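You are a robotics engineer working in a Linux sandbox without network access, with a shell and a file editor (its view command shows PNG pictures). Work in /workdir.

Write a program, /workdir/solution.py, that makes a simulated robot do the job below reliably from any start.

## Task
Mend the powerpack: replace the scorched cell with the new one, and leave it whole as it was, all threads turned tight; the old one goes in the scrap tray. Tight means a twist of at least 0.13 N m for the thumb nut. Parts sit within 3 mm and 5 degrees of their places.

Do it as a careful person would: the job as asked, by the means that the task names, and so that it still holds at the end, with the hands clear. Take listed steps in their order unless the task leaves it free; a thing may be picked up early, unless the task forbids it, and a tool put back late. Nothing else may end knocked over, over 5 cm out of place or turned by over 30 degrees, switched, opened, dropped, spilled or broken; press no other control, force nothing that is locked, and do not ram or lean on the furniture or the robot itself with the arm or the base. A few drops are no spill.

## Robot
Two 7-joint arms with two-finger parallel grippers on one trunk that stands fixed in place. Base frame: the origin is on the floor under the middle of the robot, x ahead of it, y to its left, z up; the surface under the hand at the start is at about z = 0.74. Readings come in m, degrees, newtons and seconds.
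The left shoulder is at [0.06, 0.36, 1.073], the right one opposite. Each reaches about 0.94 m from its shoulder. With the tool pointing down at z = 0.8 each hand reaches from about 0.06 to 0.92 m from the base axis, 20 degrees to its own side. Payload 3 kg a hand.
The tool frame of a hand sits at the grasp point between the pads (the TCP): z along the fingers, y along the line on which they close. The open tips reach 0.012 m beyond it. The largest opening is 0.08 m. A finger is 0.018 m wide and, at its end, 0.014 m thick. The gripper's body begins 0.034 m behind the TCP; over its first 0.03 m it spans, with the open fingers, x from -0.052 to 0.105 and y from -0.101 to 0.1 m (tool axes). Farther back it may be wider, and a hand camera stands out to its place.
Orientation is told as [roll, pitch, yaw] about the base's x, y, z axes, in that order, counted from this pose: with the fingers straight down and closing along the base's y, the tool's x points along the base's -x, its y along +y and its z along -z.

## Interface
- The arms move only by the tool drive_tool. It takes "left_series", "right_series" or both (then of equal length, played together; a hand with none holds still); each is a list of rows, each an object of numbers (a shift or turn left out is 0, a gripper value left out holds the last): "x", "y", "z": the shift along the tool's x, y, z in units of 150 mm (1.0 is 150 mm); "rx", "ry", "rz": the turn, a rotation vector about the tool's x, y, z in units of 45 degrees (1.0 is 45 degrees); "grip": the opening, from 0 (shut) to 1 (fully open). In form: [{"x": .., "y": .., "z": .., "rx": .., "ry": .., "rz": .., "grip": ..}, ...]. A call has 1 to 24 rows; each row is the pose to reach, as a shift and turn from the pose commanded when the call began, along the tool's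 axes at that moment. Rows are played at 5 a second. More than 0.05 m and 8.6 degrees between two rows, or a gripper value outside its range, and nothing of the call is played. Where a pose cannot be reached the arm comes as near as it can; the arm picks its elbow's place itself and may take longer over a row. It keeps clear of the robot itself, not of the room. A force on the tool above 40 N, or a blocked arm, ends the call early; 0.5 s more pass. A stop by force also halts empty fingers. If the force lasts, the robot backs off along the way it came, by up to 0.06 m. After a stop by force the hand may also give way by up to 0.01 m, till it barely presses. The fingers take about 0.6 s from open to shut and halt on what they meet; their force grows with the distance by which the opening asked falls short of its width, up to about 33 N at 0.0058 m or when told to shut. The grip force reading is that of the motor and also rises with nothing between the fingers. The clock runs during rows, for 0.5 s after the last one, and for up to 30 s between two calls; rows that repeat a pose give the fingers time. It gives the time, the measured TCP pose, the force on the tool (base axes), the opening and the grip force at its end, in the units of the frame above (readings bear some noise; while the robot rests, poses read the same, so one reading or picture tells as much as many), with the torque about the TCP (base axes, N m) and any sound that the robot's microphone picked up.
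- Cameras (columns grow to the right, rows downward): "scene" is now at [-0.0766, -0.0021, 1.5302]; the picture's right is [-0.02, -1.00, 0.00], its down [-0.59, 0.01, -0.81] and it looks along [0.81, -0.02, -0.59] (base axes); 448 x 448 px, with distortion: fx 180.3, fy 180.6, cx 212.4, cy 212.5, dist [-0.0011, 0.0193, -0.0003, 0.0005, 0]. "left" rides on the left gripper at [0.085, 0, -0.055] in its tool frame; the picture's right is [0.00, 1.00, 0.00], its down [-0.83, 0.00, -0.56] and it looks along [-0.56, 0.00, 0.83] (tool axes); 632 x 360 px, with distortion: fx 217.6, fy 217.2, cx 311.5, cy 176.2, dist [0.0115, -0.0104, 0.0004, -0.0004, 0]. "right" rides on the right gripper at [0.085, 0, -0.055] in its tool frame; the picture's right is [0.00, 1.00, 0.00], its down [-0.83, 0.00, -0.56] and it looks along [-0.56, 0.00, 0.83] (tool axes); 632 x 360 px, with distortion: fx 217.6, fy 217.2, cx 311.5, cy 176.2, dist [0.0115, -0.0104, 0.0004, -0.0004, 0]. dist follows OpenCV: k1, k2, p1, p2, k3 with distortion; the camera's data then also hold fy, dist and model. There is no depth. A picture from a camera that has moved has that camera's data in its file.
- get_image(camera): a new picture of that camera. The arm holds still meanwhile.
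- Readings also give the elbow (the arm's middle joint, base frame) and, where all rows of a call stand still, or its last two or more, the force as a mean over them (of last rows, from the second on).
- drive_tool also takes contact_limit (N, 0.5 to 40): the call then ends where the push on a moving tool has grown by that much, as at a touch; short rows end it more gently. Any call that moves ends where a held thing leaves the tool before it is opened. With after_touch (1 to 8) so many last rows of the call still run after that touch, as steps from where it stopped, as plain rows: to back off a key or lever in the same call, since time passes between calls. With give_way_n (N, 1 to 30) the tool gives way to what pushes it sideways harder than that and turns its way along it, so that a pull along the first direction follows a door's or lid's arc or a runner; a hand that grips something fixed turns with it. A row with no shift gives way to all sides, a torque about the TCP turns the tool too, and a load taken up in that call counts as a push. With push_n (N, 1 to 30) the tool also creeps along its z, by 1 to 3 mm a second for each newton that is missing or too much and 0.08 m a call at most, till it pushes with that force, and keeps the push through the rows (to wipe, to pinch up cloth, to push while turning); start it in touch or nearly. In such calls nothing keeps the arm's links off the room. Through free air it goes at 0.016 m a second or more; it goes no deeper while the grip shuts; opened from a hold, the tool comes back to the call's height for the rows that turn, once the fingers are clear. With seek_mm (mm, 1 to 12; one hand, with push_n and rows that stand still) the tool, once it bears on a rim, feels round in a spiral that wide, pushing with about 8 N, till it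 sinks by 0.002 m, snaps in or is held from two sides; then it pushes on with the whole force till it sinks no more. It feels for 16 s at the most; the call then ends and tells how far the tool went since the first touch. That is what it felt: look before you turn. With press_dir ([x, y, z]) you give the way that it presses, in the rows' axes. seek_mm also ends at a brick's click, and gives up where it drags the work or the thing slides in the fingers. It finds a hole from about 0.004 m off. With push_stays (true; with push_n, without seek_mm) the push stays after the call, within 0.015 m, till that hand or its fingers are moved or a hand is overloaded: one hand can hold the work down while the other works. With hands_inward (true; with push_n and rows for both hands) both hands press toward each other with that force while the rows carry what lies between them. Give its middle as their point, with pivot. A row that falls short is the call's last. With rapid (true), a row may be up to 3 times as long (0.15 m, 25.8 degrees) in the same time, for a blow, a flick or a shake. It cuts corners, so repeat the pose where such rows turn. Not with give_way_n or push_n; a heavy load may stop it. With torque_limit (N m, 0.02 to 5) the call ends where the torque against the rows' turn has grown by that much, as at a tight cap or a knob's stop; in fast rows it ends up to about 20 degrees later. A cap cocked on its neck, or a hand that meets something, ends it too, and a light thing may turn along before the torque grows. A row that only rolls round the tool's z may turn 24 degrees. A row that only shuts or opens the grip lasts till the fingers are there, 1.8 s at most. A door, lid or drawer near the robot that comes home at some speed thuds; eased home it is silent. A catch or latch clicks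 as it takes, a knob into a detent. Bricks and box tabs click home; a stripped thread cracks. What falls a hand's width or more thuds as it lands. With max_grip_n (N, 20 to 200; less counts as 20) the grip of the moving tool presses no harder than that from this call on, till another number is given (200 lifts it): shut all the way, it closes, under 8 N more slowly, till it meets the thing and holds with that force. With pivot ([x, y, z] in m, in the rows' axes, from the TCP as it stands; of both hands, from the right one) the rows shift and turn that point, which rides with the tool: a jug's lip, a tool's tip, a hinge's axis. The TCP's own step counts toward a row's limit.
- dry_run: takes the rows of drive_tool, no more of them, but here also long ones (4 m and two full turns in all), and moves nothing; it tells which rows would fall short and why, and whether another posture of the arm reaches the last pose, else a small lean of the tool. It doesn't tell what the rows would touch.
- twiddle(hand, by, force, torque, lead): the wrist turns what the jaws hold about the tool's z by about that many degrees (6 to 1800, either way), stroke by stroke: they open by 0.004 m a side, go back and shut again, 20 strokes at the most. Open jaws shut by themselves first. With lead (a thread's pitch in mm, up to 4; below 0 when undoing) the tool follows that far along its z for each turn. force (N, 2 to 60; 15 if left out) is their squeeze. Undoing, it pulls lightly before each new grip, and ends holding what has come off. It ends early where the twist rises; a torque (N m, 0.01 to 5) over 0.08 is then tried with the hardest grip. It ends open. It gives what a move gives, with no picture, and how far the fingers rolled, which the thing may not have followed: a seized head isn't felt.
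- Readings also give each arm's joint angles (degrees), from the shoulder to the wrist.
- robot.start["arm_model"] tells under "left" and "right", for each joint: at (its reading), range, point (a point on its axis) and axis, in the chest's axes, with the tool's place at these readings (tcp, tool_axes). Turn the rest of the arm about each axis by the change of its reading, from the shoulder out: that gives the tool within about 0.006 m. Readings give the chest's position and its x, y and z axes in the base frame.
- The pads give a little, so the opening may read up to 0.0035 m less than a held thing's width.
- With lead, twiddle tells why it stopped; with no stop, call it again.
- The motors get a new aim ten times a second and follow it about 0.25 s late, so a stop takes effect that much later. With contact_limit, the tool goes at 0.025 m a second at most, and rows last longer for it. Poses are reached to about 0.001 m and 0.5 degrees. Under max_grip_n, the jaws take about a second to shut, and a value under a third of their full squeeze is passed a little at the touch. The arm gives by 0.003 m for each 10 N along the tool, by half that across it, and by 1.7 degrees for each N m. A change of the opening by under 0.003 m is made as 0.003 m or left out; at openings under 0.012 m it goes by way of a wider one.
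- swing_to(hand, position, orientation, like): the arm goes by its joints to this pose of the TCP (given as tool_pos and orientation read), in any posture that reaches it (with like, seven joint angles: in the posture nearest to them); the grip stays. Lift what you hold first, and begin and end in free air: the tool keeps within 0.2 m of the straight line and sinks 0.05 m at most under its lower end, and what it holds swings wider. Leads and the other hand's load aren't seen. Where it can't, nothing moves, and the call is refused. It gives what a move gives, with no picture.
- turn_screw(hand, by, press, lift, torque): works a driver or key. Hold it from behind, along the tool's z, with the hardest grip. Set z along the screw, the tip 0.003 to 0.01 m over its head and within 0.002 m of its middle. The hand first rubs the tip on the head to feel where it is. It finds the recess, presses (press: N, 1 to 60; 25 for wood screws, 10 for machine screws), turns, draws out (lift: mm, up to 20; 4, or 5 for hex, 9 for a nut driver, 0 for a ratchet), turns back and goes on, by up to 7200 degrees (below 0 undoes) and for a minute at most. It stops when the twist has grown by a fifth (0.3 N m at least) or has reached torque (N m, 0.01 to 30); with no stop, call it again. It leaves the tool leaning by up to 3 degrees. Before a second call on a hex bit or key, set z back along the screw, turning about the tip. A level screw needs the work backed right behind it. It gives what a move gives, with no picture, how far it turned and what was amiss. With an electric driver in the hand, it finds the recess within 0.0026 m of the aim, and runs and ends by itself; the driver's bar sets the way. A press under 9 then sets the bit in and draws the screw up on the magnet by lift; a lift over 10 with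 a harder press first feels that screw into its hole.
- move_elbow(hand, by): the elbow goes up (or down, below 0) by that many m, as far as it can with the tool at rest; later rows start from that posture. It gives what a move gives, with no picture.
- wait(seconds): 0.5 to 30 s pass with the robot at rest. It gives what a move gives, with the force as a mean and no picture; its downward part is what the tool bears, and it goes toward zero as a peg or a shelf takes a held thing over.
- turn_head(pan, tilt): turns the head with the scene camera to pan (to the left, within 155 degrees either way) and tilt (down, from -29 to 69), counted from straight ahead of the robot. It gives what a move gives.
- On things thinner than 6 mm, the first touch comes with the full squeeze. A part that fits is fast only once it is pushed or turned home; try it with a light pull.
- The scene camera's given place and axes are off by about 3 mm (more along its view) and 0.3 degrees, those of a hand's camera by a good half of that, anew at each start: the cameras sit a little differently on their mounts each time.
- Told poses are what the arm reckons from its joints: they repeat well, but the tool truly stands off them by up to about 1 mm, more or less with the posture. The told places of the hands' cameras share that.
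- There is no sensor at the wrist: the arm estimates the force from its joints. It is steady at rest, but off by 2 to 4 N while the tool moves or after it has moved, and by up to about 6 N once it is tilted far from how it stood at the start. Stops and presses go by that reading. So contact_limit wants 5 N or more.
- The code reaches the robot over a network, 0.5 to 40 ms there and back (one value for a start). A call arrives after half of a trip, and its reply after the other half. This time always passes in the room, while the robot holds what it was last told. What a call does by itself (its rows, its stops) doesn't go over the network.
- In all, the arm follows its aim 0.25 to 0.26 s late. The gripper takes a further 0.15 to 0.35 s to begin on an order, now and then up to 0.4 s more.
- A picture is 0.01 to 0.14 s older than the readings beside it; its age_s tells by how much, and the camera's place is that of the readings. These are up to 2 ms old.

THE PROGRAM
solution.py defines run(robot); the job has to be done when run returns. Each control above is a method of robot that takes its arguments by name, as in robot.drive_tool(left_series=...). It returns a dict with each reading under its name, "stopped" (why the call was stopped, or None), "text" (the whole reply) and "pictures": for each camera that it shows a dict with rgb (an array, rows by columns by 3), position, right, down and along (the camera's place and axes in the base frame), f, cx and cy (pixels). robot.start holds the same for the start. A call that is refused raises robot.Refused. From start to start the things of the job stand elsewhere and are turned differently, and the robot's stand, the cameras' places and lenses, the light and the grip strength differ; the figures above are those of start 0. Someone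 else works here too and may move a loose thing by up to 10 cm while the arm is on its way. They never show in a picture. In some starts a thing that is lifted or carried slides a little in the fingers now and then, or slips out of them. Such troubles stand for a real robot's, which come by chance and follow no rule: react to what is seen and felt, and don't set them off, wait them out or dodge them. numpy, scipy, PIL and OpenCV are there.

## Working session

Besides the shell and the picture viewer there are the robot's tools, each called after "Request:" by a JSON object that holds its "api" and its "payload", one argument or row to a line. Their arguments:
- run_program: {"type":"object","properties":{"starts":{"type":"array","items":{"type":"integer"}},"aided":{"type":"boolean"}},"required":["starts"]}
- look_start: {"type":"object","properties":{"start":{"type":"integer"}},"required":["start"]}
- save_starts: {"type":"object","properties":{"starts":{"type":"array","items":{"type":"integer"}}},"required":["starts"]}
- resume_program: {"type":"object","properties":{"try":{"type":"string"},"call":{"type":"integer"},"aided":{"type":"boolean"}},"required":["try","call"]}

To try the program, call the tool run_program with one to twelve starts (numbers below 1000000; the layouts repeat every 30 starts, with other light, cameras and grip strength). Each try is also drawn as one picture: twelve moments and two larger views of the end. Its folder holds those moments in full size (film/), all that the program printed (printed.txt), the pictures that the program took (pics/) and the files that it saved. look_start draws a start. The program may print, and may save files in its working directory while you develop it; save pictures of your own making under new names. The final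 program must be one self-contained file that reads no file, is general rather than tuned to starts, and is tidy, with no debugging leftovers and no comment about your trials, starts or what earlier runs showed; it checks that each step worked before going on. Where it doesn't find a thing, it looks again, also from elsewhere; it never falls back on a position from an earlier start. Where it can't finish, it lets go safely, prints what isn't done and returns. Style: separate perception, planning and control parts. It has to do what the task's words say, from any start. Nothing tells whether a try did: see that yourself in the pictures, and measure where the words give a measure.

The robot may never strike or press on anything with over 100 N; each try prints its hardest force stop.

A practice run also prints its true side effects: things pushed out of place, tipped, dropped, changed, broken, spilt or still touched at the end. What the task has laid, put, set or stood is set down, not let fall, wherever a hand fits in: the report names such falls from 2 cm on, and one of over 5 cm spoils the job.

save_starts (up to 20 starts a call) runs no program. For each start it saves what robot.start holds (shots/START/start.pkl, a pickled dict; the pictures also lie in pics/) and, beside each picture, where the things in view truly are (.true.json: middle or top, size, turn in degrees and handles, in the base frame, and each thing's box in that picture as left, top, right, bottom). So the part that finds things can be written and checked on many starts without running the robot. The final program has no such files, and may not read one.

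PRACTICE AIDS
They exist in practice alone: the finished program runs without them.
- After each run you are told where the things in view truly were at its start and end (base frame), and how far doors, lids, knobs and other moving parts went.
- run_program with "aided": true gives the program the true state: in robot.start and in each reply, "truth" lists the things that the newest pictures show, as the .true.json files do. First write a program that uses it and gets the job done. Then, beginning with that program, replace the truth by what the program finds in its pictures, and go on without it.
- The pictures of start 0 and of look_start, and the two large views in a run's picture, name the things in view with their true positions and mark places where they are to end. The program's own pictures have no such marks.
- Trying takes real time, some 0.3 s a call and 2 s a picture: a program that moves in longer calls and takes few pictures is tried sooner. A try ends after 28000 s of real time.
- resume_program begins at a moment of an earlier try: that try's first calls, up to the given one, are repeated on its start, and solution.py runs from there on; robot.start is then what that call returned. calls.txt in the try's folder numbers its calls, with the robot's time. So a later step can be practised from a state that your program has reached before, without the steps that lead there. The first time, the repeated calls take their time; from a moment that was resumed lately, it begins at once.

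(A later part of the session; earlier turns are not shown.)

```bash
cd /workdir && sed -n 1,520p solution.py
```

```text
"""Replace the scorched cell of the powerpack and close the pack again.

Parts of this file:
  geometry    poses, and the sizes, shapes and colours of the things
  perception  finds the things in the pictures of the hand cameras
  planning    chooses free places and ways to hold the hand
  control     moves the arms and works the fingers
  the job     the steps in their order, each with its check
"""

import copy
from collections import Counter
from functools import partial
from itertools import chain, product

import cv2
import numpy as np
from scipy import ndimage
from scipy.spatial.transform import Rotation

# ======================================================================== geometry
# Lengths are in m and angles in degrees. A pose is [x, y, z, roll, pitch, yaw]. A thing's own frame
# has its origin in the middle of its underside and x along its length. A hand's frame has its origin
# at the TCP, z from the fingertips toward the wrist, and the camera on the side of -x.

TABLE = 0.74
ENDS = (-1, 1)
STUD_X, STUD_TOP = 0.063, 0.099
SOCKET_X = (-0.0338, -0.0113, 0.0113, 0.0338)
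SOCKET_FLOOR, HOLDER_TOP = 0.008, 0.030
CELL_RADIUS, CELL_NECK, CELL_TOP = 0.0088, 0.058, 0.065
FRAME_SEAT, FRAME_HEIGHT = 0.066, 0.009
LID_SEAT, LID_HEIGHT = 0.075, 0.015
NUT_SEAT, NUT_HEIGHT, NUT_RADIUS = 0.090, 0.013, 0.01025
COLLAR_HEIGHT, COLLAR_RADIUS = 0.0033, 0.0055
TRAY_FLOOR = 0.004
THREAD_PITCH, THREAD_LENGTH = 0.0008, 0.005


def turned(roll, pitch, yaw):
    """The rotation by these angles about the x, y and z axes, in that order."""
    angles = np.radians([roll, pitch, yaw])
    (cr, cp, cy), (sr, sp, sy) = np.cos(angles), np.sin(angles)
    return np.array([[cy * cp, cy * sp * sr - sy * cr, cy * sp * cr + sy * sr],
                     [sy * cp, sy * sp * sr + cy * cr, sy * sp * cr - cy * sr],
                     [-sp, cp * sr, cp * cr]])


def nearest_turn(angle, wanted, period):
    """The angle, changed by whole periods so that it lies nearest to the wanted one."""
    return angle + period * np.round((wanted - angle) / period)


def at(x=0.0, y=0.0, z=0.0, roll=0.0, pitch=0.0, yaw=0.0):
    return np.array([x, y, z, roll, pitch, yaw], float)


def to_base(pose, points):
    """Points given in the frame of the pose, in the frame in which the pose is given."""
    return np.asarray(points, float) @ turned(*pose[3:]).T + pose[:3]


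def to_own(pose, points):
    return (np.asarray(points, float) - pose[:3]) @ turned(*pose[3:])


def pose_of(position, axes):
    roll, pitch, yaw = np.degrees([np.arctan2(axes[2, 1], axes[2, 2]), np.arcsin(np.clip(-axes[2, 0], -1, 1)),
                                   np.arctan2(axes[1, 0], axes[0, 0])])
    return at(*position, roll, pitch, nearest_turn(yaw, 90, 360))


def compose(frame, pose):
    """A pose given in the frame, in the frame in which that is given."""
    return pose_of(to_base(frame, pose[:3]), turned(*frame[3:]) @ turned(*pose[3:]))


def relative(frame, pose):
    return pose_of(to_own(frame, pose[:3]), turned(*frame[3:]).T @ turned(*pose[3:]))


def tilt(pose):
    """The angle between the pose's z and the z of the frame in which it is given."""
    return np.degrees(np.arccos(np.clip(turned(*pose[3:])[2, 2], -1, 1)))


def apart(one, other):
    """The level distance of two poses or places."""
    return np.linalg.norm(np.asarray(one)[..., :2] - np.asarray(other)[..., :2], axis=-1)


def unit(vectors):
    return vectors / np.maximum(np.linalg.norm(vectors, axis=-1, keepdims=True), 1e-12)


def lattice(xs, ys, zs):
    return np.stack(np.meshgrid(xs, ys, zs, indexing="ij"), axis=-1).reshape(-1, 3)


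def ring(radius, z, x=0.0, count=12):
    angle = np.linspace(0, 2 * np.pi, count, endpoint=False)
    return np.stack([x + radius * np.cos(angle), radius * np.sin(angle), np.full(count, z)], axis=1)


def border(length, width, z, count=28):
    """Points all round a level rectangle."""
    steps = np.linspace(0, 2 * (length + width), count, endpoint=False)
    corners = np.cumsum([0, length, width, length, width])
    x, y = np.interp(steps, corners, [-1, 1, 1, -1, -1]), np.interp(steps, corners, [-1, -1, 1, 1, -1])
    return np.stack([x * length / 2, y * width / 2, np.full(count, z)], axis=1)


class Solid:
    """A part of a thing. Its `trait` is what it has more of than its surroundings in a picture
    (None: it only hides others); `rim` uses the edge of the end in view instead of its silhouette."""

    SPACING = 0.002

    def __init__(self, x, low, high, trait, rim):
        self.x, self.low, self.high, self.trait, self.rim = x, low, high, trait, rim

    @staticmethod
    def _span(start, ray, low, high):
        ray = np.where(np.abs(ray) < 1e-9, 1e-9, ray)
        a, b = (low - start) / ray, (high - start) / ray
        return np.minimum(a, b), np.maximum(a, b)

    def hides(self, eye, points, margin):
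        """Which points lie behind this solid, grown by the margin."""
        ray = points - eye
        enter, leave = self._span(eye[2], ray[:, 2], self.low - margin, self.high + margin)
        side_enter, side_leave = self._side_span(eye[:2] - (self.x, 0.0), ray[:, :2], margin)
        enter, leave = np.maximum(enter, side_enter), np.minimum(leave, side_leave)
        return (enter < leave) & (leave > 0) & (enter < 1 - 2 * abs(margin) / np.linalg.norm(ray, axis=1))


class Box(Solid):
    def __init__(self, length, width, low, high, trait, rim=False, rounding=0.0):
        super().__init__(0.0, low, high, trait, rim)
        self.half = np.array([length, width, high - low]) / 2
        self.rounding = rounding
        self.hull = lattice([-length / 2, length / 2], [-width / 2, width / 2], [low, high])

    def _side_span(self, start, ray, margin):
        enter, leave = self._span(start, ray, -self.half[:2] - margin, self.half[:2] + margin)
        return enter.max(axis=1), leave.min(axis=1)

    def outline(self, eye):
        """Points of the outline as seen from the eye, its direction there and the way outward."""
        middle, core, axes = np.array([0.0, 0.0, (self.low + self.high) / 2]), self.half - self.rounding, np.eye(3)
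        strokes = []
        for along, a, b in ((0, 1, 2), (1, 0, 2), (2, 0, 1)):
            steps = np.arange(-core[along] + self.SPACING, core[along] - self.SPACING / 2, self.SPACING)
            for sign_a, sign_b in ((1, 1), (1, -1), (-1, 1), (-1, -1)):
                face_a, face_b = sign_a * axes[a], sign_b * axes[b]
                corner = middle + core * (face_a + face_b)
                if self.rim:
                    wanted, outward = b == 2 and sign_b > 0, face_a
                else:
                    wanted, outward = (face_a @ (eye - corner)) * (face_b @ (eye - corner)) < 0, face_a + face_b
                if wanted and len(steps):
                    points = corner + steps[:, None] * axes[along]
                    normal = unit(np.cross(axes[along], eye - points))
                    normal *= np.sign(normal @ outward)[:, None]
                    strokes.append((points + self.rounding * normal, np.tile(axes[along], (len(steps), 1)), normal))
        return [np.concatenate(column) for column in zip(*strokes)]


class Drum(Solid):
    def __init__(self, x, radius, low, high, trait, rim=False):
        super().__init__(x, low, high, trait, rim)
        self.radius = radius
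        self.hull = np.concatenate([ring(radius, low, x), ring(radius, high, x)])

    def _side_span(self, start, ray, margin):
        a, b = np.maximum((ray ** 2).sum(axis=1), 1e-12), ray @ start
        root = np.sqrt(np.maximum(b * b - a * (start @ start - (self.radius + margin) ** 2), 0.0))
        return (-b - root) / a, (-b + root) / a

    def outline(self, eye):
        """Points of the outline as seen from the eye, its direction there and the way outward."""
        axis, up = np.array([self.x, 0.0, 0.0]), np.array([0.0, 0.0, 1.0])
        angle = np.linspace(0, 2 * np.pi, max(12, int(8 * self.radius / self.SPACING)), endpoint=False)
        spoke = np.stack([np.cos(angle), np.sin(angle), 0 * angle], axis=1)
        facing = spoke @ (eye - axis) > self.radius
        strokes = []
        for height, end_seen in ((self.high, eye[2] > self.high), (self.low, eye[2] < self.low)):
            wanted = np.full(len(angle), end_seen) if self.rim else facing != end_seen
            strokes.append((axis + self.radius * spoke[wanted] + height * up, np.cross(up, spoke[wanted]), spoke[wanted]))
        distance = np.linalg.norm((eye - axis)[:2])
        if not self.rim and distance > self.radius:
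            heights = np.arange(self.low + self.SPACING, self.high - self.SPACING / 2, self.SPACING)
            for sign in (-1, 1):
                side = np.arctan2(eye[1], eye[0] - self.x) + sign * np.arccos(self.radius / distance)
                normal = np.tile([np.cos(side), np.sin(side), 0.0], (len(heights), 1))
                strokes.append((axis + self.radius * normal + heights[:, None] * up, np.tile(up, (len(heights), 1)), normal))
        return [np.concatenate(column) for column in zip(*strokes)]


class Crest(Drum):
    """A shiny drum that lies with its x upward. It mirrors the table but for its crest, whose ends show."""

    def outline(self, eye):
        spoke = ring(1.0, 0.0, count=int(10 * self.radius / self.SPACING))
        spoke = np.tile(spoke[spoke @ unit(unit(eye * (1, 1, 0)) + (1.0, 0.0, 0.0)) > 0.75], (2, 1))
        outward = np.repeat([[0.0, 0.0, -1.0], [0.0, 0.0, 1.0]], len(spoke) // 2, axis=0)
        return self.radius * spoke + np.where(outward > 0, self.high, self.low) * (0, 0, 1), np.cross(outward, spoke), outward


def nut_shape(x=0.0, low=0.0, trait="grey", lying=False):
    neck, top = low + COLLAR_HEIGHT, low + NUT_HEIGHT
    hole = Drum(x, 0.0024, low, top, "dark", rim=True)
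    if lying:
        return [Crest(x, NUT_RADIUS, neck, top, trait), Crest(x, COLLAR_RADIUS, low, top - 0.002, trait), hole]
    return [Drum(x, NUT_RADIUS, neck, top, trait, rim=True), hole]


def cell_shape(x=0.0, low=0.0, sleeve="green", cap="grey"):
    return [Drum(x, CELL_RADIUS, low + 0.001, low + CELL_NECK, sleeve),
            Drum(x, CELL_RADIUS, low + CELL_NECK, low + CELL_TOP, cap, rim=cap == "dark")]


def frame_shape(low=0.0):
    return [Box(0.146, 0.034, low, low + FRAME_HEIGHT, "red")]


def lid_shape(low=0.0):
    return [Box(0.1563, 0.044, low - 0.001, low + LID_HEIGHT, "dark", rounding=0.0019)]


def end_marks(colour, least, length, width, z):
    """Marks just inside both ends of a level rectangle."""
    return [(colour, least, lattice(end * (length / 2 - np.array([0.004, 0.008])), np.linspace(-0.4, 0.4, 5) * width, [z]))
            for end in ENDS]


class Thing:
    """A thing of the job. Its pose is where it was last seen; None while it is in a hand or in its place
    on the pack. It is `lost` as long as it has to be looked for, and `strayed` from a fall till it has
    been set down upright again.

    period     the turn after which it has the same outline; 0 if it is round
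    rest       the height of its origin and its pitch as it lies
    play       how far each part of its pose may be from a guess
    trust      how much a sight of it counts, next to one in its usual state
    shape      its solids
    marks      (colour, least share, points): what a picture has to show where it is
    details    more such marks, which have to be in full view once it is placed exactly
    surround   the colour that shows around it
    underside  the shapes that show on top if it is upside down
    width      its size between the fingers
    look_at    the height of the TCP over its middle for a close look
    hold_at    the height of the TCP over its underside when it is held
    waist      the height over its underside at which it is held if it has fallen over
    leans      the pitches of the hand that picks it up and sets it down to stand it up"""

    period, look_at, hold_at, trust, details, surround, underside = 0, 0.08, 0.0135, 1.0, (), "ground", None
    rest, play = (TABLE, 0.0), (0.02, 0.02, 0, 0, 0, 20)

    def __init__(self, name):
        self.name, self.pose, self.lost, self.strayed = name, None, False, False

    @property
    def hull(self):
        return np.concatenate([solid.hull for solid in self.shape])

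    @property
    def relief(self):
        """The corners of each block that a hand has to keep out of."""
        return [solid.hull for solid in self.shape]

    @property
    def middle(self):
        return to_base(self.pose, (self.hull.min(axis=0) + self.hull.max(axis=0)) / 2)

    @property
    def floor(self):
        """The height of its lowest point."""
        return to_base(self.pose, self.hull)[:, 2].min()

    def but(self, **changes):
        twin = copy.copy(self)
        vars(twin).update(changes)
        return twin

    def states(self):
        """The thing in each state in which it may be met."""
        return [self]


class Nut(Thing):
    """A knurled disc on a collar. Its steel mirrors the table, so only what faces upward shows."""

    width, hold_at, waist, leans, play = 2 * NUT_RADIUS, 0.014, 0.0076, (-30.0, 45.0), (0.02, 0.02, 0, 0, 0, 0)
    shape = nut_shape()

    def states(self):
        """Upright; after a fall also upside down or on its side, or flat on the pack's lid."""
        on_table = self._states_on(TABLE, "steel", "grey", "ground")
        on_lid = self._states_on(TABLE + NUT_SEAT, "pale", "pale", "no pale")
        return on_table + on_lid[:2] if self.strayed else on_table[:1]

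    def _states_on(self, floor, colour, trait, surround):
        def flat(height, pitch, disc, hole, radius):
            return self.but(
                rest=(floor + height, pitch), shape=nut_shape(trait=trait), surround=surround,
                marks=((colour, 0.6, ring(radius, disc)), ("no " + colour, 0.5, ring(0.018, 0.008))),
                details=(("hole", 0.5, ring(0.0003, hole, count=4)), ("no hole", 0.6, ring(radius, disc)),
                         ("no " + colour, 0.55, ring(0.015, disc))))

        crest = partial(lattice, [0.0095], np.linspace(-0.004, 0.004, 5))
        lying = self.but(
            rest=(floor + NUT_RADIUS, -90.0), shape=nut_shape(trait="shiny", lying=True), surround=surround,
            play=(0.004, 0.004, 0, 0, 0, 30), trust=0.65, details=(("no hole", 0.0, crest([0.008])),),
            marks=((colour, 0.45, crest([0.005, 0.008, 0.011])), ("no " + colour, 0.4, crest([0.0, 0.016])),
                   ("no " + colour, 0.6, ring(0.018, 0.005)[:, ::-1] + (0.0, 0.0, 0.008))))
        return [flat(0.0, 0.0, NUT_HEIGHT, NUT_HEIGHT, 0.0068), flat(NUT_HEIGHT, -180.0, COLLAR_HEIGHT, 0.0, 0.0082), lying]


class Cell(Thing):
    width, hold_at, waist, leans, play = 2 * CELL_RADIUS, 0.063, 0.05, (-20.0, 70.0), Nut.play
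    SLEEVE = np.concatenate([ring(0.005, z, count=4) for z in (0.006, 0.018, 0.03)])
    CAP = lattice([0.003, 0.006], [-0.003, 0.0, 0.003], [0.0625])
    AROUND = ("ground", 0.3, ring(0.018, 0.02))
    shape = lying_shape = cell_shape()
    marks = lying_marks = (("green", 0.35, SLEEVE), ("pale", 0.25, CAP), AROUND)

    def states(self):
        """Upright, or lying with its x upward."""
        return [self, self.but(rest=(TABLE + CELL_RADIUS, -90.0), shape=self.lying_shape, marks=self.lying_marks,
                               play=Thing.play, trust=0.85)]


class ScorchedCell(Cell):
    """Its sleeve is brown and sooty; its cap is black on top and pale at the side."""

    shape, lying_shape = cell_shape(sleeve="dark", cap="dark"), cell_shape(sleeve="foreign", cap="pale")
    marks = (("brown", 0.35, Cell.SLEEVE), ("no ground", 0.25, Cell.CAP), Cell.AROUND)
    lying_marks = (("no ground", 0.2, Cell.SLEEVE), ("rust", 0.04, Cell.SLEEVE), ("steel", 0.2, Cell.CAP), Cell.AROUND,
                   *(("no table", 0.4, ring(0.004, z, count=8)) for z in (0.016, 0.024, 0.032, 0.04, 0.048)))


class Plate(Thing):
    """A flat part that goes over the studs."""

    period, look_at, colour, rests = 180, 0.11, None, (0.0,)

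    def states(self):
        """Level; after a fall also askew on something else, and partly hidden."""
        length, width, top = np.ptp(self.hull[:, 0]), self.width, self.hull[:, 2].max()
        askew = self.but(
            play=(0.02, 0.02, 0.008, 10, 5, 20), trust=0.75, surround="no " + self.colour,
            marks=((self.colour, 0.6, border(0.10, 0.7 * width, top, 10)), *end_marks(self.colour, 0.4, length, width, top),
                   ("no " + self.colour, 0.5, border(length + 0.024, width + 0.026, top, 14))))
        return ([self.but(rest=(TABLE + height, 0.0)) for height in self.rests]
                + [askew.but(rest=(TABLE + height, 0.0)) for height in (0.006, 0.018, LID_SEAT) if self.strayed])


class Frame(Plate):
    width, colour = 0.034, "orange"
    shape = frame_shape()
    marks = (("orange", 0.7, border(0.10, 0.026, FRAME_HEIGHT, 10)), *end_marks("orange", 0.5, 0.146, 0.034, FRAME_HEIGHT),
             ("no orange", 0.7, border(0.17, 0.06, FRAME_HEIGHT, 14)))
    underside = [Drum(x, 0.0093, FRAME_HEIGHT, FRAME_HEIGHT, "dark", rim=True) for x in SOCKET_X]


class Lid(Plate):
    """Its lettering is on the side of its +x. The frame may cling to it and then lies under it."""

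    width, colour, rests = 0.044, "dark", (0.0, FRAME_HEIGHT)
    shape = lid_shape()
    marks = (("dark", 0.7, border(0.10, 0.034, LID_HEIGHT, 10)), *end_marks("dark", 0.6, 0.156, 0.044, LID_HEIGHT),
             ("wood", 0.4, border(0.18, 0.07, LID_HEIGHT, 14)))
    underside = [Drum(x, 0.004, LID_HEIGHT, LID_HEIGHT, "gold", rim=True) for x in SOCKET_X]
    LETTERING = lattice(np.linspace(0.004, 0.036, 17), np.linspace(-0.011, 0.011, 12), [LID_HEIGHT])


class Tray(Thing):
    period = 180
    shape = [Box(0.100, 0.075, 0.0, 0.025, "red", rounding=0.002)]
    relief = [lattice([-0.05, 0.05], [-0.0375, 0.0375], [TRAY_FLOOR]),
              *(lattice([end * 0.05], [-0.0375, 0.0375], [0.025]) for end in ENDS),
              *(lattice([-0.05, 0.05], [end * 0.0375], [0.025]) for end in ENDS)]
    marks = (("red", 0.5, border(0.05, 0.04, 0.015, 8)), ("red", 0.6, border(0.09, 0.065, 0.025)),
             ("no red", 0.5, border(0.116, 0.091, 0.025)))

    def contains(self, thing, pose):
        middle = to_own(self.pose, to_base(pose, thing.hull).mean(axis=0))
        return abs(middle[0]) < 0.045 and abs(middle[1]) < 0.033


def studs(pack_pose):
    return to_base(pack_pose, [[end * STUD_X, 0.0, 0.0] for end in ENDS])


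class Pack(Thing):
    """The powerpack with what is on it: `cells` tells for each filled socket whether its cell is
    scorched, `nuts` for each end with a nut how high that stands above its seat."""

    period, look_at = 180, 0.14

    def __init__(self, name):
        super().__init__(name)
        self.frame = self.lid = True
        self.cells, self.nuts = dict.fromkeys(range(len(SOCKET_X)), False), dict.fromkeys(ENDS, 0.0)

    def states(self):
        """With the lid on top, with the frame on top, and open; and with the nuts that were last seen on it."""
        bare = [self.but(lid=lid, frame=frame, nuts={}) for lid, frame in ((True, self.frame), (False, True), (False, False))]
        return bare + ([self.but()] if self.nuts else [])

    @property
    def shape(self):
        solids = [Box(0.154, 0.0546, 0.0, SOCKET_FLOOR, "pale", rim=True), Box(0.104, 0.030, SOCKET_FLOOR, HOLDER_TOP, "dark")]
        for end in ENDS:
            solids += [Drum(end * STUD_X, 0.0045, SOCKET_FLOOR, 0.045, None), Drum(end * STUD_X, 0.0025, 0.045, STUD_TOP, None)]
        for socket, scorched in self.cells.items():
            traits = ("dark", "dark") if scorched else ("green", None if self.frame else "pale")
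            solids += cell_shape(SOCKET_X[socket], SOCKET_FLOOR, *traits)
        for end, rise in self.nuts.items():
            solids += nut_shape(end * STUD_X, NUT_SEAT + rise, "pale")
        if self.lid:
            return solids + [Box(0.146, 0.034, FRAME_SEAT, LID_SEAT, None)] + lid_shape(LID_SEAT)
        return solids + (frame_shape(FRAME_SEAT) if self.frame else [])

    @property
    def marks(self):
        plate = [*end_marks("no ground", 0.6, 0.154, 0.054, SOCKET_FLOOR), ("ground", 0.1, border(0.18, 0.08, 0.0))]
        if self.lid:
            nuts = [("pale", 0.4, ring(0.0068, NUT_SEAT + NUT_HEIGHT + rise, end * STUD_X, 8))
                    for end, rise in self.nuts.items()]
            return [("dark", 0.7, border(0.08, 0.034, NUT_SEAT, 10)), *nuts, *end_marks("dark", 0.25, 0.156, 0.05, NUT_SEAT),
                    ("wood", 0.15, border(0.18, 0.07, NUT_SEAT, 14)), *plate]
        if self.frame:
            return [("orange", 0.6, border(0.10, 0.026, LID_SEAT, 10)),
                    *end_marks("orange", 0.4, 0.146, 0.034, LID_SEAT), *plate]
        tops = [ring(0.006, SOCKET_FLOOR + CELL_TOP, SOCKET_X[socket], 6)
                for socket, scorched in self.cells.items() if not scorched]
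        return [("no wood", 0.75, border(0.10, 0.04, SOCKET_FLOOR, 10)), ("pale", 0.4, np.concatenate(tops)), *plate]

# ====================================================================== perception

SURE = 0.4


def ramp(values, low, high):
    return np.clip((values - low) / (high - low), 0.0, 1.0)


class View:
    """One picture of a hand camera, taken with the hand at `frame`. `mount` is the shift and the turn,
    in its own axes, by which the camera is off its told place on the hand."""

    EYE = np.array([-0.085, 0.0, 0.055])
    AXES = np.array([[0.0, 1.0, 0.0], [0.82687, 0.0, 0.56239], [0.56239, 0.0, -0.82687]])

    def __init__(self, picture, frame, mount, gap):
        self.frame, self.mount = frame.copy(), mount.copy()
        self.focal = np.array([picture["f"], picture.get("fy", picture["f"])])
        self.centre = np.array([picture["cx"], picture["cy"]]) - 0.5
        self.lens = picture.get("dist", [0.0] * 5)
        rgb = np.asarray(picture["rgb"], np.float32)
        self.clear = self._beside_fingers(rgb.shape[:2], gap)
        self._read_colours(rgb)

    def _beside_fingers(self, size, gap):
        clear = np.ones(size, np.uint8)
        inner = gap / 2 * self.focal[0] / 0.118 - 5
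        for side in (-1, 1):
            corners = np.array([(inner, 52), (inner + 58, 52), (inner + 175, 190), (inner + 20, 190), (inner, 125)])
            cv2.fillPoly(clear, [np.int32(self.centre + corners * (side, 1))], 0)
        clear[:2], clear[-14:], clear[:, :2], clear[:, -2:] = 0, 0, 0, 0
        return clear.astype(np.float32)

    def _read_colours(self, rgb):
        """Traits (for edges) and shares from 0 to 1 (for areas), with the wood as the colour standard."""
        smooth = cv2.GaussianBlur(rgb, (0, 0), 0.7)
        r, g, b = np.log(smooth + 8).transpose(2, 0, 1)
        wood = (r - g > 0.05) & (r - g < 0.4) & (g - b > 0.2) & (g - b < 0.8) & (g > np.log(70)) & (self.clear > 0)
        if wood.mean() > 0.03:
            smooth *= np.array([190.0, 156.0, 103.0], np.float32) / np.median(smooth[wood], axis=0)
        red, green, blue = smooth.transpose(2, 0, 1)
        r, g, b = np.log(smooth + 8).transpose(2, 0, 1)
        self.traits = {"dark": -red, "pale": 1.5 * blue - 0.6 * red, "green": 1.6 * (green - 0.8 * red - 0.2 * blue),
                       "red": 1.5 * (red - 1.25 * green), "gold": red - blue, "grey": -150 * np.ptp([r, g, b], axis=0)}
        self.traits["shiny"] = self.traits["grey"] + self.traits["pale"] / 2
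        brightest = smooth.max(axis=2)
        self.shares = {
            "dark": ramp(brightest, 115, 85) * ramp(r - g, 0.45, 0.3) * ramp(g - r, 0.3, 0.15),
            "pale": ramp(blue, 65, 95) * ramp(r - b, 0.38, 0.22) * ramp(np.abs(r - g), 0.25, 0.15),
            "steel": ramp(blue, 30, 45) * ramp(r - b, 0.47, 0.37) * ramp(np.abs(r - g), 0.25, 0.15),
            "hole": ramp(ndimage.grey_closing(b, 9) - b, 0.05, 0.15),
            "green": ramp(g - r, -0.04, 0.1) * ramp(g - b, 0.1, 0.22),
            "red": np.maximum(ramp(r - g, 0.5, 0.75) * ramp(g - b, 0.45, 0.3),
                              ramp(r - g, 0.26, 0.36) * ramp(g - b, 0.22, 0.14)),
            "orange": ramp(r - g, 0.44, 0.56) * ramp(g - b, 0.24, 0.34),
            "brown": ramp(brightest, 115, 90) * ramp(r - g, 0.15, 0.28) * ramp(g - b, 0.1, 0.25),
            "rust": ramp(brightest, 165, 140) * ramp(r - g, 0.26, 0.36) * ramp(r - g, 0.75, 0.6) * ramp(g - b, 0.15, 0.25),
            "wood": ramp(r - g, 0.04, 0.1) * ramp(r - g, 0.42, 0.34) * ramp(g - b, 0.16, 0.24) * ramp(g - b, 0.85, 0.75)
            * ramp(green, 50, 65),
        }
        unlike_wood = np.minimum(np.hypot(r - g - 0.19, g - b - 0.39), 0.3)
        self.traits["foreign"] = 250 * unlike_wood * (1 - self.shares["red"]) - 0.4 * red
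        self.shares["ground"] = np.maximum(self.shares["wood"], self.shares["red"])
        self.shares["table"] = self.shares["wood"] * ramp(green, 90, 100)
        true_wood = ramp(np.abs(g - b - 0.435), 0.18, 0.11) * ramp(np.abs(r - g - 0.21), 0.11, 0.065)
        self.shares["bare"] = ndimage.minimum_filter(self.shares["table"] * true_wood, 3)

    def in_hand(self):
        """The same view, in the frame of the hand."""
        twin = copy.copy(self)
        twin.frame = at()
        return twin

    def without(self, points):
        """The same view, less what lies within the outline of these points."""
        twin = copy.copy(self)
        twin.clear = self.clear * ~self.silhouette(points, 4)
        return twin
```

```bash
cd /workdir && sed -n 521,1000p solution.py
```

```text
    def placed(self, change=0.0):
        """The camera's place and its axes (as rows), with a change of its mount."""
        mount = self.mount + change
        return to_base(self.frame, self.EYE + mount[:3] @ self.AXES), turned(*mount[3:]) @ self.AXES @ turned(*self.frame[3:]).T

    def project(self, points, change=0.0):
        eye, axes = self.placed(change)
        local = (points - eye) @ axes.T
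        depth = np.maximum(local[..., 2], 1e-4)
        x, y = np.clip(local[..., 0] / depth, -1.7, 1.7), np.clip(local[..., 1] / depth, -1.1, 1.1)
        k1, k2, p1, p2, k3 = self.lens
        r2 = x * x + y * y
        radial = 1 + r2 * (k1 + r2 * (k2 + r2 * k3))
        bent = np.stack([x * radial + 2 * p1 * x * y + p2 * (r2 + 2 * x * x),
                         y * radial + p1 * (r2 + 2 * y * y) + 2 * p2 * x * y], axis=-1)
        return bent * self.focal + self.centre

    @staticmethod
    def sample(image, pixels):
        if pixels.size == 0:
            return np.zeros(pixels.shape[:-1], np.float32)
        grid = pixels.astype(np.float32).reshape(pixels.shape[0], -1, 2)
        return cv2.remap(image, grid, None, cv2.INTER_LINEAR, borderValue=0).reshape(pixels.shape[:-1])

    def share(self, colour, points, in_view=0.45):
        """How much of a colour (or "no" colour) shows at each set of points; nan where too few are in view."""
        u, v = np.moveaxis(np.rint(self.project(points)).astype(int), -1, 0)
        pixels = np.clip(v, 0, self.clear.shape[0] - 1), np.clip(u, 0, self.clear.shape[1] - 1)
        seen = self.clear[pixels]
        share = (self._shown(colour, pixels) * seen).sum(axis=-1) / np.maximum(seen.sum(axis=-1), 1)
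        return np.where(seen.mean(axis=-1) > in_view, share, np.nan)

    def _shown(self, colour, pixels):
        share = self.shares[colour.removeprefix("no ")][pixels]
        return 1 - share if colour.startswith("no ") else share

    def silhouette(self, points, grown=0):
        """The pixels within the outline of these points, grown by so many."""
        mask = np.zeros(self.clear.shape, np.uint8)
        cv2.fillConvexPoly(mask, cv2.convexHull(np.int32(np.rint(self.project(points) * 8))), 1, shift=3)
        return cv2.dilate(mask, cv2.getStructuringElement(cv2.MORPH_ELLIPSE, (2 * grown + 1,) * 2)) > 0

    def halo(self, colour, points):
        """How much of a colour shows just outside the outline of these points."""
        around = self.silhouette(points, 5) & ~self.silhouette(points, 2) & (self.clear > 0)
        return float(self._shown(colour, around).mean()) if around.any() else 0.0


class Edges:
    """The outline of a shape in one view, and where the picture shows it within `reach` pixels."""

    FAINT, STRONG = 3.0, 12.0

    def __init__(self, view, shape, pose, change, reach):
        self.view = view
        eye = view.placed(change)[0]
        own_eye = to_own(pose, eye)
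        found = []
        for solid in (solid for solid in shape if solid.trait):
            points, along, outward = solid.outline(own_eye)
            seen = np.ones(len(points), bool)
            for other in (other for other in shape if other is not solid and other.high > other.low):
                margin = 0.0008 if solid.high <= other.low + 1e-6 or other.trait is None else -0.0003
                seen &= ~other.hides(own_eye, points, margin)
            pixels, ahead, beside = (view.project(to_base(pose, points + 1e-4 * way), change) for way in (0, along, outward))
            normal = unit((ahead - pixels)[:, ::-1] * (1, -1))
            normal *= np.sign((normal * (beside - pixels)).sum(axis=1))[:, None]
            seen &= view.sample(view.clear, pixels) > 0.99
            length = np.linalg.norm(ahead - pixels, axis=1) * Solid.SPACING / 1e-4
            offset, strength = self._search(view.traits[solid.trait], pixels[seen], normal[seen], reach)
            found.append((points[seen], pixels[seen], normal[seen], offset, strength, np.clip(length[seen] / 2, 0.1, 1.0)))
        self.points, self.pixels, self.normal, self.offset, self.strength, self.size = map(np.concatenate, zip(*found))

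    def _search(self, trait, pixels, normal, reach):
        steps = np.arange(-reach - 1.5, reach + 1.6, 0.5)
        line = pixels[:, None] + steps[:, None] * normal[:, None]
        aside = normal[:, None, ::-1] * (1, -1)
        inside = self.view.sample(self.view.clear, line) > 0.99
        profile = sum(self.view.sample(trait, line + shift * aside) for shift in (-1, 0, 1)) / 3
        fall = (profile[:, :-4] - profile[:, 4:]) / 2 * (inside[:, :-4] & inside[:, 4:])
        steps = steps[2:-2]
        peak = (fall[:, 1:-1] >= fall[:, :-2]) & (fall[:, 1:-1] > fall[:, 2:])
        merit = np.sqrt(np.maximum(fall[:, 1:-1], 0)) * peak * (1 - 0.5 * (steps[1:-1] / reach) ** 2)
        best, rows = merit.argmax(axis=1) + 1, np.arange(len(pixels))
        before, top, after = (fall[rows, best + shift] for shift in (-1, 0, 1))
        offset = steps[best] + 0.25 * (before - after) / np.minimum(before - 2 * top + after, -1e-6)
        return np.clip(offset, -reach, reach), ramp(top, self.FAINT, self.STRONG) * (merit[rows, best - 1] > 0)

    def misfit(self, pose, change):
        moved = self.view.project(to_base(pose, self.points), change) - self.pixels
        return (moved * self.normal).sum(axis=1) - self.offset


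class Fit:
    """The pose at which a shape's outline lies on the edges of the views.

    `free` tells how far each part of the pose may be from the guess, `mount_free` the same for the
    camera's mount. `support` is the share of the outline that the pictures bear out."""

    NUDGE = np.array([1e-4] * 3 + [0.02] * 3 + [1e-4] * 3 + [0.02] * 3)

    def __init__(self, views, shape, guess, free=Thing.play, mount_free=(0,) * 6, reaches=(9, 6, 4, 3, 2)):
        start = np.concatenate([guess, np.zeros(6)])
        spread = np.concatenate([free, mount_free]).astype(float)
        state, used = start.copy(), np.flatnonzero(spread)
        for reach in (*reaches, None):
            edges = [Edges(view, shape, state[:6], state[6:], reach or 2) for view in views]
            strength, size = (np.concatenate([getattr(e, name) for e in edges]) for name in ("strength", "size"))

            def misfit(values):
                return np.concatenate([e.misfit(values[:6], values[6:]) for e in edges])

            error = misfit(state)
            if reach is None or not len(error) or not len(used):
                continue
            slopes = np.stack([(misfit(state + self.NUDGE * np.eye(12)[k]) - error) / self.NUDGE[k] for k in used], axis=1)
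            slopes, off, step = slopes * spread[used], (state - start)[used] / spread[used], np.zeros(len(used))
            for width in reach * np.array([2.0, 1.2, 0.8, 0.6, 0.6]):
                weight = strength * size * np.clip(1 - ((error + slopes @ step) / width) ** 2, 0, 1) ** 2
                weighted = slopes.T * weight
                step = -np.linalg.solve(weighted @ slopes + np.eye(len(used)), weighted @ error + off)
            state[used] += step * spread[used]
        self.pose, self.mount_change, self.edges = state[:6], state[6:], edges
        self.seen = float(size.sum())
        self.support = float((size * np.sqrt(strength) * (np.abs(error) < 1.2)).sum() / max(self.seen, 8.0))


def marked_poses(view, thing, places):
    """The best few poses over these places of the table at which the view shows the thing's marks."""
    marks, (height, pitch) = thing.marks, thing.rest
    colour, least, points = marks[0]
    anchor = points.mean(axis=0) * (bool(pitch), 0, 1)
    anchors = np.column_stack([places, np.full(len(places), height + (turned(0.0, pitch, 0.0) @ anchor)[2])])
    anchors = anchors[view.share(colour, anchors[:, None] + points[::3] * 0.3 - anchor * 0.3) >= least / 2]
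    (period, count), found, kept = (360, 12) if pitch == -90 else (thing.period, 4), [], []
    for yaw in np.arange(0, period, 7.5) if period else [0.0]:
        axes = turned(0.0, pitch, yaw)
        origins, score = anchors - axes @ anchor, np.zeros(len(anchors))
        for mark_colour, mark_least, mark_points in marks:
            share = view.share(mark_colour, origins[:, None] + mark_points @ axes.T)
            origins, score = origins[share >= mark_least], (score + share)[share >= mark_least]
        found += [(score[k], at(*origins[k], 0.0, pitch, yaw)) for k in np.argsort(-score)[:60]]
    for _, pose in sorted(found, key=lambda entry: -entry[0]):
        if len(kept) < count and all(apart(pose, other) > 0.009 or abs(pose[5] - other[5]) > 20 for other in kept):
            kept.append(pose)
    return kept


def recognise(view, thing, guess, reaches=(9, 6, 4, 3, 2)):
    """How surely the view shows the thing near the guessed pose (0: not at all), and its pose there."""
    fit = Fit([view], thing.shape, guess, thing.play, reaches=reaches)
    short = (any(view.share(colour, to_base(fit.pose, points)) < least for colour, least, points in thing.marks)
             or not all(view.share(colour, to_base(fit.pose, points), 0.8) >= least for colour, least, points in thing.details))
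    halo = view.halo(thing.surround, to_base(fit.pose, thing.hull))
    return (0.0 if short or fit.seen < 8 or halo < 0.3 else thing.trust * fit.support * np.sqrt(halo)), fit.pose


def open_places(view, state, places, others):
    """Those of the places at which the thing can lie in this state, and where the view does not show
    one of the others that may be taken for it."""
    height = state.rest[0]
    if height < TABLE + HOLDER_TOP:
        alike = [other for other in others if isinstance(other, Pack) or not (state.period or other.period)]
        for other, hull in ((other, hull) for other in alike for hull in other.relief):
            view = view.without(to_base(other.pose, hull))
    else:
        pack = next((other for other in others if isinstance(other, Pack) and other.lid != bool(state.period)), None)
        if pack is None:
            return places[:0]
        places = places[(np.abs(to_own(pack.pose, places)[:, :2]) < (0.078, 0.024)).all(axis=1)]
    return places[~np.isnan(view.share("wood", places[:, None] + (0.0, 0.0, height + 0.012 - TABLE)))]


def detect(view, thing, places, others):
    """The sure sights of the thing over these places of the table, as `recognise` gives them, the surest first."""
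    sights = []
    for state in thing.states():
        guesses = marked_poses(view, state, open_places(view, state, places, others)[:, :2])
        if guesses and thing.pose is not None and not thing.lost and np.allclose(thing.pose[[2, 4]], state.rest):
            guesses.append(thing.pose)
        sights += [recognise(view, state, guess, (6, 4, 3, 2)) for guess in guesses]
    for sureness, pose in sorted(sights, key=lambda sight: -sight[0]):
        if sureness < SURE:
            return
        if thing.strayed and thing.underside and shows_underside(view, thing, pose):
            pose = at(*to_base(pose, [0.0, 0.0, thing.hull[:, 2].max()]), -pose[3], pose[4] - 180, pose[5])
        yield sureness, pose


def shows_underside(view, thing, pose):
    return Fit([view], thing.underside, pose, (0.003, 0.004, 0, 0, 0, 2), reaches=(5, 4, 3, 2)).support > 0.6


def read_pack(view, pack):
    """The pack as the view shows it at its pose, with what is on it."""
    seen = max(pack.states(), key=lambda state: recognise(view, state, pack.pose, (3, 2))[0])
    if seen.lid:
        rises = {end: read_nut(view, pack.pose, end) for end in ENDS}
        seen.nuts = {end: rise for end, rise in rises.items() if rise is not None}
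    elif not seen.frame:
        seen.cells = read_sockets(view, pack.pose)
    seen.pose = Fit([view], seen.shape, pack.pose, reaches=(3, 2)).pose
    return seen


def read_nut(view, pack_pose, end):
    """How high the nut at this end stands above its seat; None if there is none."""
    seat = compose(pack_pose, at(end * STUD_X, 0.0, NUT_SEAT))
    fit = Fit([view], nut_shape(trait="pale"), seat + at(z=0.003), (0.0004, 0.0004, 0.01, 0, 0, 0), reaches=(6, 4, 3, 2))
    there = fit.support > 0.4 and view.share("pale", to_base(fit.pose, ring(0.0068, NUT_HEIGHT))) > 0.5
    return fit.pose[2] - seat[2] if there else None


def read_sockets(view, pack_pose):
    """For each socket that holds a cell, whether that is scorched."""
    cells = {}
    for socket, x in enumerate(SOCKET_X):
        core = to_base(pack_pose, lattice([x - 0.003, x, x + 0.003], [0.0], np.linspace(0.026, 0.04, 6)))
        top = to_base(pack_pose, ring(0.006, SOCKET_FLOOR + CELL_TOP, x))
        if view.share("green", core) > 0.3 and view.share("pale", top) > 0.4:
            cells[socket] = False
        elif view.share("brown", core) > 0.35:
            cells[socket] = True
    return cells


def frame_shows(view, pack_pose):
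    """Whether a low view from the side shows the frame under the lid."""
    side = np.sign(to_own(pack_pose, view.placed()[0])[1]) * Frame.width / 2
    bands = [lattice(np.linspace(-0.06, 0.06, 25), [side], [FRAME_SEAT + z]) for z in (0.0, 0.0015, 0.003, 0.0045)]
    return np.nanmax(view.share("orange", to_base(pack_pose, np.array(bands)))) > 0.3


def lettered_way(view, lid_pose):
    """The lid's pose, turned so that the lettering is on the side of its +x."""
    strokes, ways = ndimage.white_tophat(view.traits["pale"], 7), [lid_pose, compose(lid_pose, at(yaw=180))]
    return max(ways, key=lambda pose: view.sample(strokes, view.project(to_base(pose, Lid.LETTERING))).mean())


def read_hold(view, thing, hold):
    """The pose of a held thing in the frame of the hand: the former one, unless it has clearly slid."""
    firm = (0.0003, 0.0005, 0.0002, 0, 0, 0)
    free = (0.004, 0.0005, 0.003, 0.5, 5, 2) if thing.period else (0.0003, 0.0005, 0.004, 0, 0, 0)
    stayed = Fit([view.in_hand()], thing.shape, hold, firm, reaches=(2,))
    fits = [Fit([view.in_hand()], thing.shape, hold - at(z=down), free, reaches=(16, 11, 7, 4, 3, 2)) for down in (0.0, 0.008)]
    slid = max(fits, key=lambda fit: fit.support - 8 * abs(fit.pose[2] - hold[2]))
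    moved = np.abs(to_base(slid.pose, thing.hull) - to_base(hold, thing.hull)).max()
    return slid.pose if moved > 0.0015 and slid.support > max(stayed.support + 0.15, 0.45) else hold


# ======================================================================== planning

SHOULDERS, SHOULDER_HEIGHT = {"right": (0.06, -0.36), "left": (0.06, 0.36)}, 1.073
WRISTS = {"right": 90.0, "left": -90.0}
LEAST_REACH, REACH, SHOULDER_ROOM, WRIST_RANGE = 0.28, 0.77, 0.22, 120.0
ARM_LENGTH, WRIST_OFFSET, HAND_LENGTH = 0.688, 0.088, 0.207
RESTS = {"right": at(0.35, -0.50, 1.10), "left": at(0.35, 0.58, 1.10)}
VIEWPOINTS = ([at(x, y, 1.06) for x, y in ((0.40, -0.10), (0.40, 0.20), (0.56, 0.20), (0.56, -0.10))]
              + [at(x, y, 1.06, yaw=180) for x, y in ((0.58, -0.10), (0.58, 0.15), (0.42, 0.20), (0.42, -0.10))]
              + [at(0.55, 0.20, 1.06, yaw=90), at(0.68, 0.0, 1.06, yaw=90), at(0.50, -0.30, 1.06)])
MEETING = at(0.42, 0.0, 1.0, pitch=-80.0)
CLEAR_HEIGHT = TABLE + 0.125
FULL_OPENING, FINGER_ROOM = 0.08, 0.017
LEAN = 20.0
LEANS = LEAN * np.array([0.0, 1.0, -1.0, 1.5, 2.0])


def reaches(side, place):
    """Whether the arm gets to the place, and keeps off the other arm's shoulder there."""
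    own, other = (apart(place, np.multiply(SHOULDERS[side], (1, sign))) for sign in (1, -1))
    return (own >= LEAST_REACH) & (own <= REACH) & (other >= SHOULDER_ROOM)


def turns_to(side, yaw):
    """Whether the wrist can take this yaw."""
    return abs(nearest_turn(yaw - WRISTS[side], 0, 360)) <= WRIST_RANGE


def can_take(side, pose):
    """Whether the arm can take this pose close over the table. A flat hand has to point toward the arm's shoulder."""
    wrist, shoulder = to_base(pose, [0.0, 0.0, HAND_LENGTH]), to_own(pose, [*SHOULDERS[side], SHOULDER_HEIGHT])
    stretch = np.hypot(np.linalg.norm(shoulder[:2]) - WRIST_OFFSET, shoulder[2] - HAND_LENGTH)
    inward = apart(pose, SHOULDERS[side]) - apart(wrist, SHOULDERS[side])
    return (reaches(side, pose) and reaches(side, wrist) and stretch < ARM_LENGTH and turns_to(side, pose[5])
            and (pose[4] < 2.5 * LEAN or inward < -0.06))


def yaws_near(side, wanted):
    """Yaws that the wrist can take, the nearest to the wanted one first."""
    return sorted(WRISTS[side] + np.arange(-WRIST_RANGE, WRIST_RANGE + 1, 15.0), key=lambda yaw: abs(yaw - wanted))


def hand_points(opening):
    """Points on the hand, in its own frame: the fingers, the body, the camera with its mount, and the wrist."""
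    parts = [lattice([-0.009, 0.009], [side * (opening / 2 + out) for side in ENDS for out in (0.0, thickness)], [z])
             for z, thickness in ((-0.012, 0.014), (0.008, 0.02), (0.028, 0.028))]
    across = np.linspace(-0.104, 0.104, 22)
    parts += [lattice([-0.026, -0.009, 0.009, 0.026], across, [0.03]),
              lattice([-0.033, 0.033], across, np.linspace(0.045, 0.125, 7))]
    parts += [lattice([x], [-0.022, -0.007, 0.007, 0.022], [z]) for x, z in (
        (-0.108, 0.07), (-0.1, 0.057), (-0.089, 0.044), (-0.078, 0.05), (-0.067, 0.057), (-0.055, 0.065), (-0.043, 0.074),
        (0.04, 0.04), (0.054, 0.04), (0.054, 0.062), (0.054, 0.084))]
    return np.concatenate(parts + [ring(0.05, 0.12), ring(0.06, 0.16), ring(0.065, 0.2)])


def hand_over(thing, pose, yaw):
    """The hand's pose at which it holds the upright thing."""
    return at(pose[0], pose[1], pose[2] + thing.hold_at, yaw=yaw)


def leaning(pose, pitch):
    """The hand's pose, leaning so that the ends of the pads stay where they are and as high as they are."""
    tilted = at(*pose[:3], pitch=pitch, yaw=pose[5])
    tips = to_base(tilted, [[-0.009, 0.0, -0.012], [0.009, 0.0, -0.012]])
    return tilted + at(*0.005 * turned(*tilted[3:])[:2, 2], pose[2] - 0.012 - tips[:, 2].min())


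def at_stud(pack_pose, end):
    """The pose over this stud of the pack at which a hand has its camera away from the other stud."""
    return compose(pack_pose, at(end * STUD_X, yaw=90 * (1 + end)))


def standing_up(thing, yaw):
    """The hand's pose at which it holds a fallen thing so that it can stand it up."""
    waist = to_base(thing.pose, [0.0, 0.0, thing.waist])
    return leaning(at(*waist[:2], thing.floor + Thing.hold_at, yaw=yaw), thing.leans[0])


def along(thing):
    """Places on the middle line of a thing, from its middle outward."""
    offsets = (0.0, 0.03, -0.03, 0.055, -0.055) if thing.period else (0.0,)
    return [at(*thing.middle + x * turned(*thing.pose[3:])[:, 0]) for x in offsets]


def grips(thing, side, seat):
    """The poses at which a hand can pick the thing up, in groups, the best first: straight over it, or,
    if it has fallen over, leaning so that it can be stood up."""
    pose, groups, any_yaw = thing.pose, [], yaws_near(side, WRISTS[side])
    if thing.period:
        if 40 < tilt(pose) < 140:
            return []
        depth = np.ptp(to_base(at(roll=pose[3]), thing.hull)[:, 2]) / 2
        spots = [spot + at(z=thing.hold_at - depth) for spot in along(thing)]
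        turns = [pose[5] - seat[5] + np.array([0, 180])]
    elif tilt(pose) < 45:
        spots, turns = [hand_over(thing, pose, 0.0)], [any_yaw]
    else:
        lying = tilt(pose) < 135
        groups = [[standing_up(thing, yaw) for yaw in ([pose[5]] if lying else any_yaw)]]
        spots = [at(*thing.middle[:2], thing.floor + Thing.hold_at)]
        turns = [pose[5] + np.array(yaws) for yaws in ([0, 180, 90, 270], [25, -25, 155, 205])] if lying else [any_yaw]
    groups += [[leaning(spot + at(yaw=yaw), pitch) for yaw in yaws] for yaws in turns for pitch in LEANS for spot in spots]
    return [[grip for grip in group if can_take(side, grip)] for group in groups]


def attitudes(hand, turn):
    """The ways to set the held thing down, the best first, as poses over the origin. A round thing is
    stood up as far as the hand can lean, and left to tip the last few degrees by itself."""
    thing, axes = hand.held, turned(*hand.hold[3:])

    def resting(pitch):
        hand_pose = hand.placing(at(pitch=pitch))
        return at(z=TABLE + hand.lowest(hand_pose) - hand_pose[2], pitch=pitch)

    if thing.period:
        pitch = 0.0 if axes[2, 2] > 0 else -180.0
        yaws = hand.aim[5] + (0.0 if axes[1, 1] > 0 else 180.0) + np.array([-90, 90] if turn else [0, -90, 90])
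    else:
        most = nearest_turn(np.degrees(np.arctan2(axes[0, 2], axes[2, 2])), -90, 360) + thing.leans[1]
        pitches = [min(most, rest) for rest in (0.0, -90.0, -180.0) if axes[1, 1] > 0.95 and most > rest - 17]
        pitch = next((pitch for pitch in pitches if thing.but(pose=resting(pitch)).floor < TABLE + 0.005), -90.0)
        yaws = sorted(np.arange(0, 360, 30), key=lambda yaw: abs(nearest_turn(yaw - hand.aim[5], 0, 360)))
    return [resting(pitch) + at(yaw=yaw) for yaw in yaws]


def settled(thing, pose):
    """The pose in which the thing comes to rest on the table from this one."""
    level = at(*pose[:2], pitch=nearest_turn(0.0, pose[4], 90), yaw=pose[5])
    return level + at(z=TABLE - to_base(level, thing.hull)[:, 2].min())


def span(thing, hold):
    """The size of a thing between the fingers at this hold."""
    return np.ptp(to_base(hold, thing.hull)[:, 1])


def opening_for(thing, hold):
    return min(span(thing, hold) + FINGER_ROOM, FULL_OPENING)


class Table:
    """A map of the table: where it was seen bare, and how high it is built up elsewhere.
    It is `charted` where it was seen bare or by a thing of the job at some time."""

    STEP = 0.004
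    XS, YS = np.arange(0.16, 0.96, STEP), np.arange(-0.6, 0.7, STEP)
    POINTS = lattice(XS, YS, [TABLE])
    MARGINS = ((0.05, 0.016), (0.028, 0.016), (0.014, 0.016), (0.014, 0.0))

    def __init__(self, things):
        self.things = things
        self.bare = np.zeros((len(self.XS), len(self.YS)), bool)
        self.charted = self.bare.copy()

    def note(self, view):
        self.bare |= (view.share("bare", self.POINTS[:, None]) > 0.7).reshape(self.bare.shape)
        sure = self._known([thing for thing in self.things if thing.strayed]) > 0
        self.charted |= self.bare | ndimage.binary_dilation(sure, iterations=3)

    def still_free(self, view, thing, pose):
        """Whether the view shows the table bare where the thing is to lie; what is not, is noted."""
        room = ndimage.distance_transform_edt(~self._footprint(to_base(pose, thing.hull))) * self.STEP < 0.012
        taken = room & (view.share("wood", self.POINTS[:, None]) < 0.3).reshape(self.bare.shape)
        if taken.sum() < 6:
            return True
        self.bare &= ~taken
        return False

    def _cells(self, points):
        cells = np.rint((points[:, :2] - self.POINTS[0, :2]) / self.STEP)
        return np.clip(cells, 0, np.array(self.bare.shape) - 1).astype(np.int32)

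    def _footprint(self, points):
        outline = cv2.convexHull(self._cells(points)[:, ::-1].copy())
        return cv2.fillConvexPoly(np.zeros(self.bare.shape, np.uint8), outline, 1) > 0

    def _known(self, without=()):
        heights = np.zeros(self.bare.shape)
        placed = [thing for thing in self.things if thing.pose is not None and not (thing.lost and thing.strayed)]
        for thing in (thing for thing in placed if thing not in without):
            for hull in (to_base(thing.pose, points) for points in thing.relief):
                heights = np.maximum(heights, self._footprint(hull) * (hull[:, 2].max() - TABLE))
        return ndimage.maximum_filter(heights, 3)

    def _edge(self):
        """The row of the map at which the table begins; the floor in front of it may look like it."""
        ahead = self.bare[:, np.abs(self.YS) < 0.15].mean(axis=1) > 0.7
        return np.argmax(ndimage.binary_opening(ahead, iterations=3))

    def heights(self, without=()):
        """How high things stand. What is neither bare nor known counts as the higher the broader it is."""
        strange = ~self.bare & ~ndimage.binary_dilation(self._known() > 0, iterations=2)
        strange[:self._edge()] = False
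        guessed = np.minimum(0.015 + 1.4 * self.STEP * ndimage.distance_transform_edt(strange), 0.28) * strange
        return np.maximum(self._known(without), guessed)

    def _depth(self, heights, points):
        return max(0.0, float((heights[tuple(self._cells(points).T)] + TABLE - points[:, 2]).max()))

    def overlap(self, heights, hand_pose, opening):
        """How deep the hand would reach into what stands on the table."""
        return self._depth(heights, to_base(hand_pose, hand_points(opening)))

    def freest(self, hand_poses, opening, without=()):
        """The first of these poses among those that leave the hand the most room."""
        heights = self.heights(without)
        return min(hand_poses, key=lambda pose: round(self.overlap(heights, pose, opening), 3))

    def grip(self, thing, sides, seat):
        """The side and the pose of the hand that gets at the thing best; None if no hand does."""
        heights = self.heights((thing,))
        maps = [ndimage.maximum_filter(heights, size) for size in (7, 3, 1)]
        for allowed, side in product((0.002, 0.009), sides):
            for group in grips(thing, side, seat):
                for built_up, pose in product(maps, group):
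                    if self.overlap(built_up, pose, opening_for(thing, relative(pose, thing.pose))) < allowed:
                        return side, pose
        return None, None

    def easiest_first(self, things):
        """The things that can be gripped before those that have to be dragged, and flat ones before those that roll."""
        return sorted(things, key=lambda thing: (
            self.grip(thing, SHOULDERS, at())[0] is None, not thing.period, -thing.middle[2]))

    def vantage(self, thing, side, wanted):
        """The pose nearest to the wanted one at which the hand is free and its camera has the thing in sight;
        a nut must not mirror anything there."""
        heights, top = self.heights((thing,)), to_base(thing.pose, thing.hull)
        ways = np.array([(1, 1, 1), (-1, -1, 1)][:1 + isinstance(thing, Nut)])[:, None, None]
```

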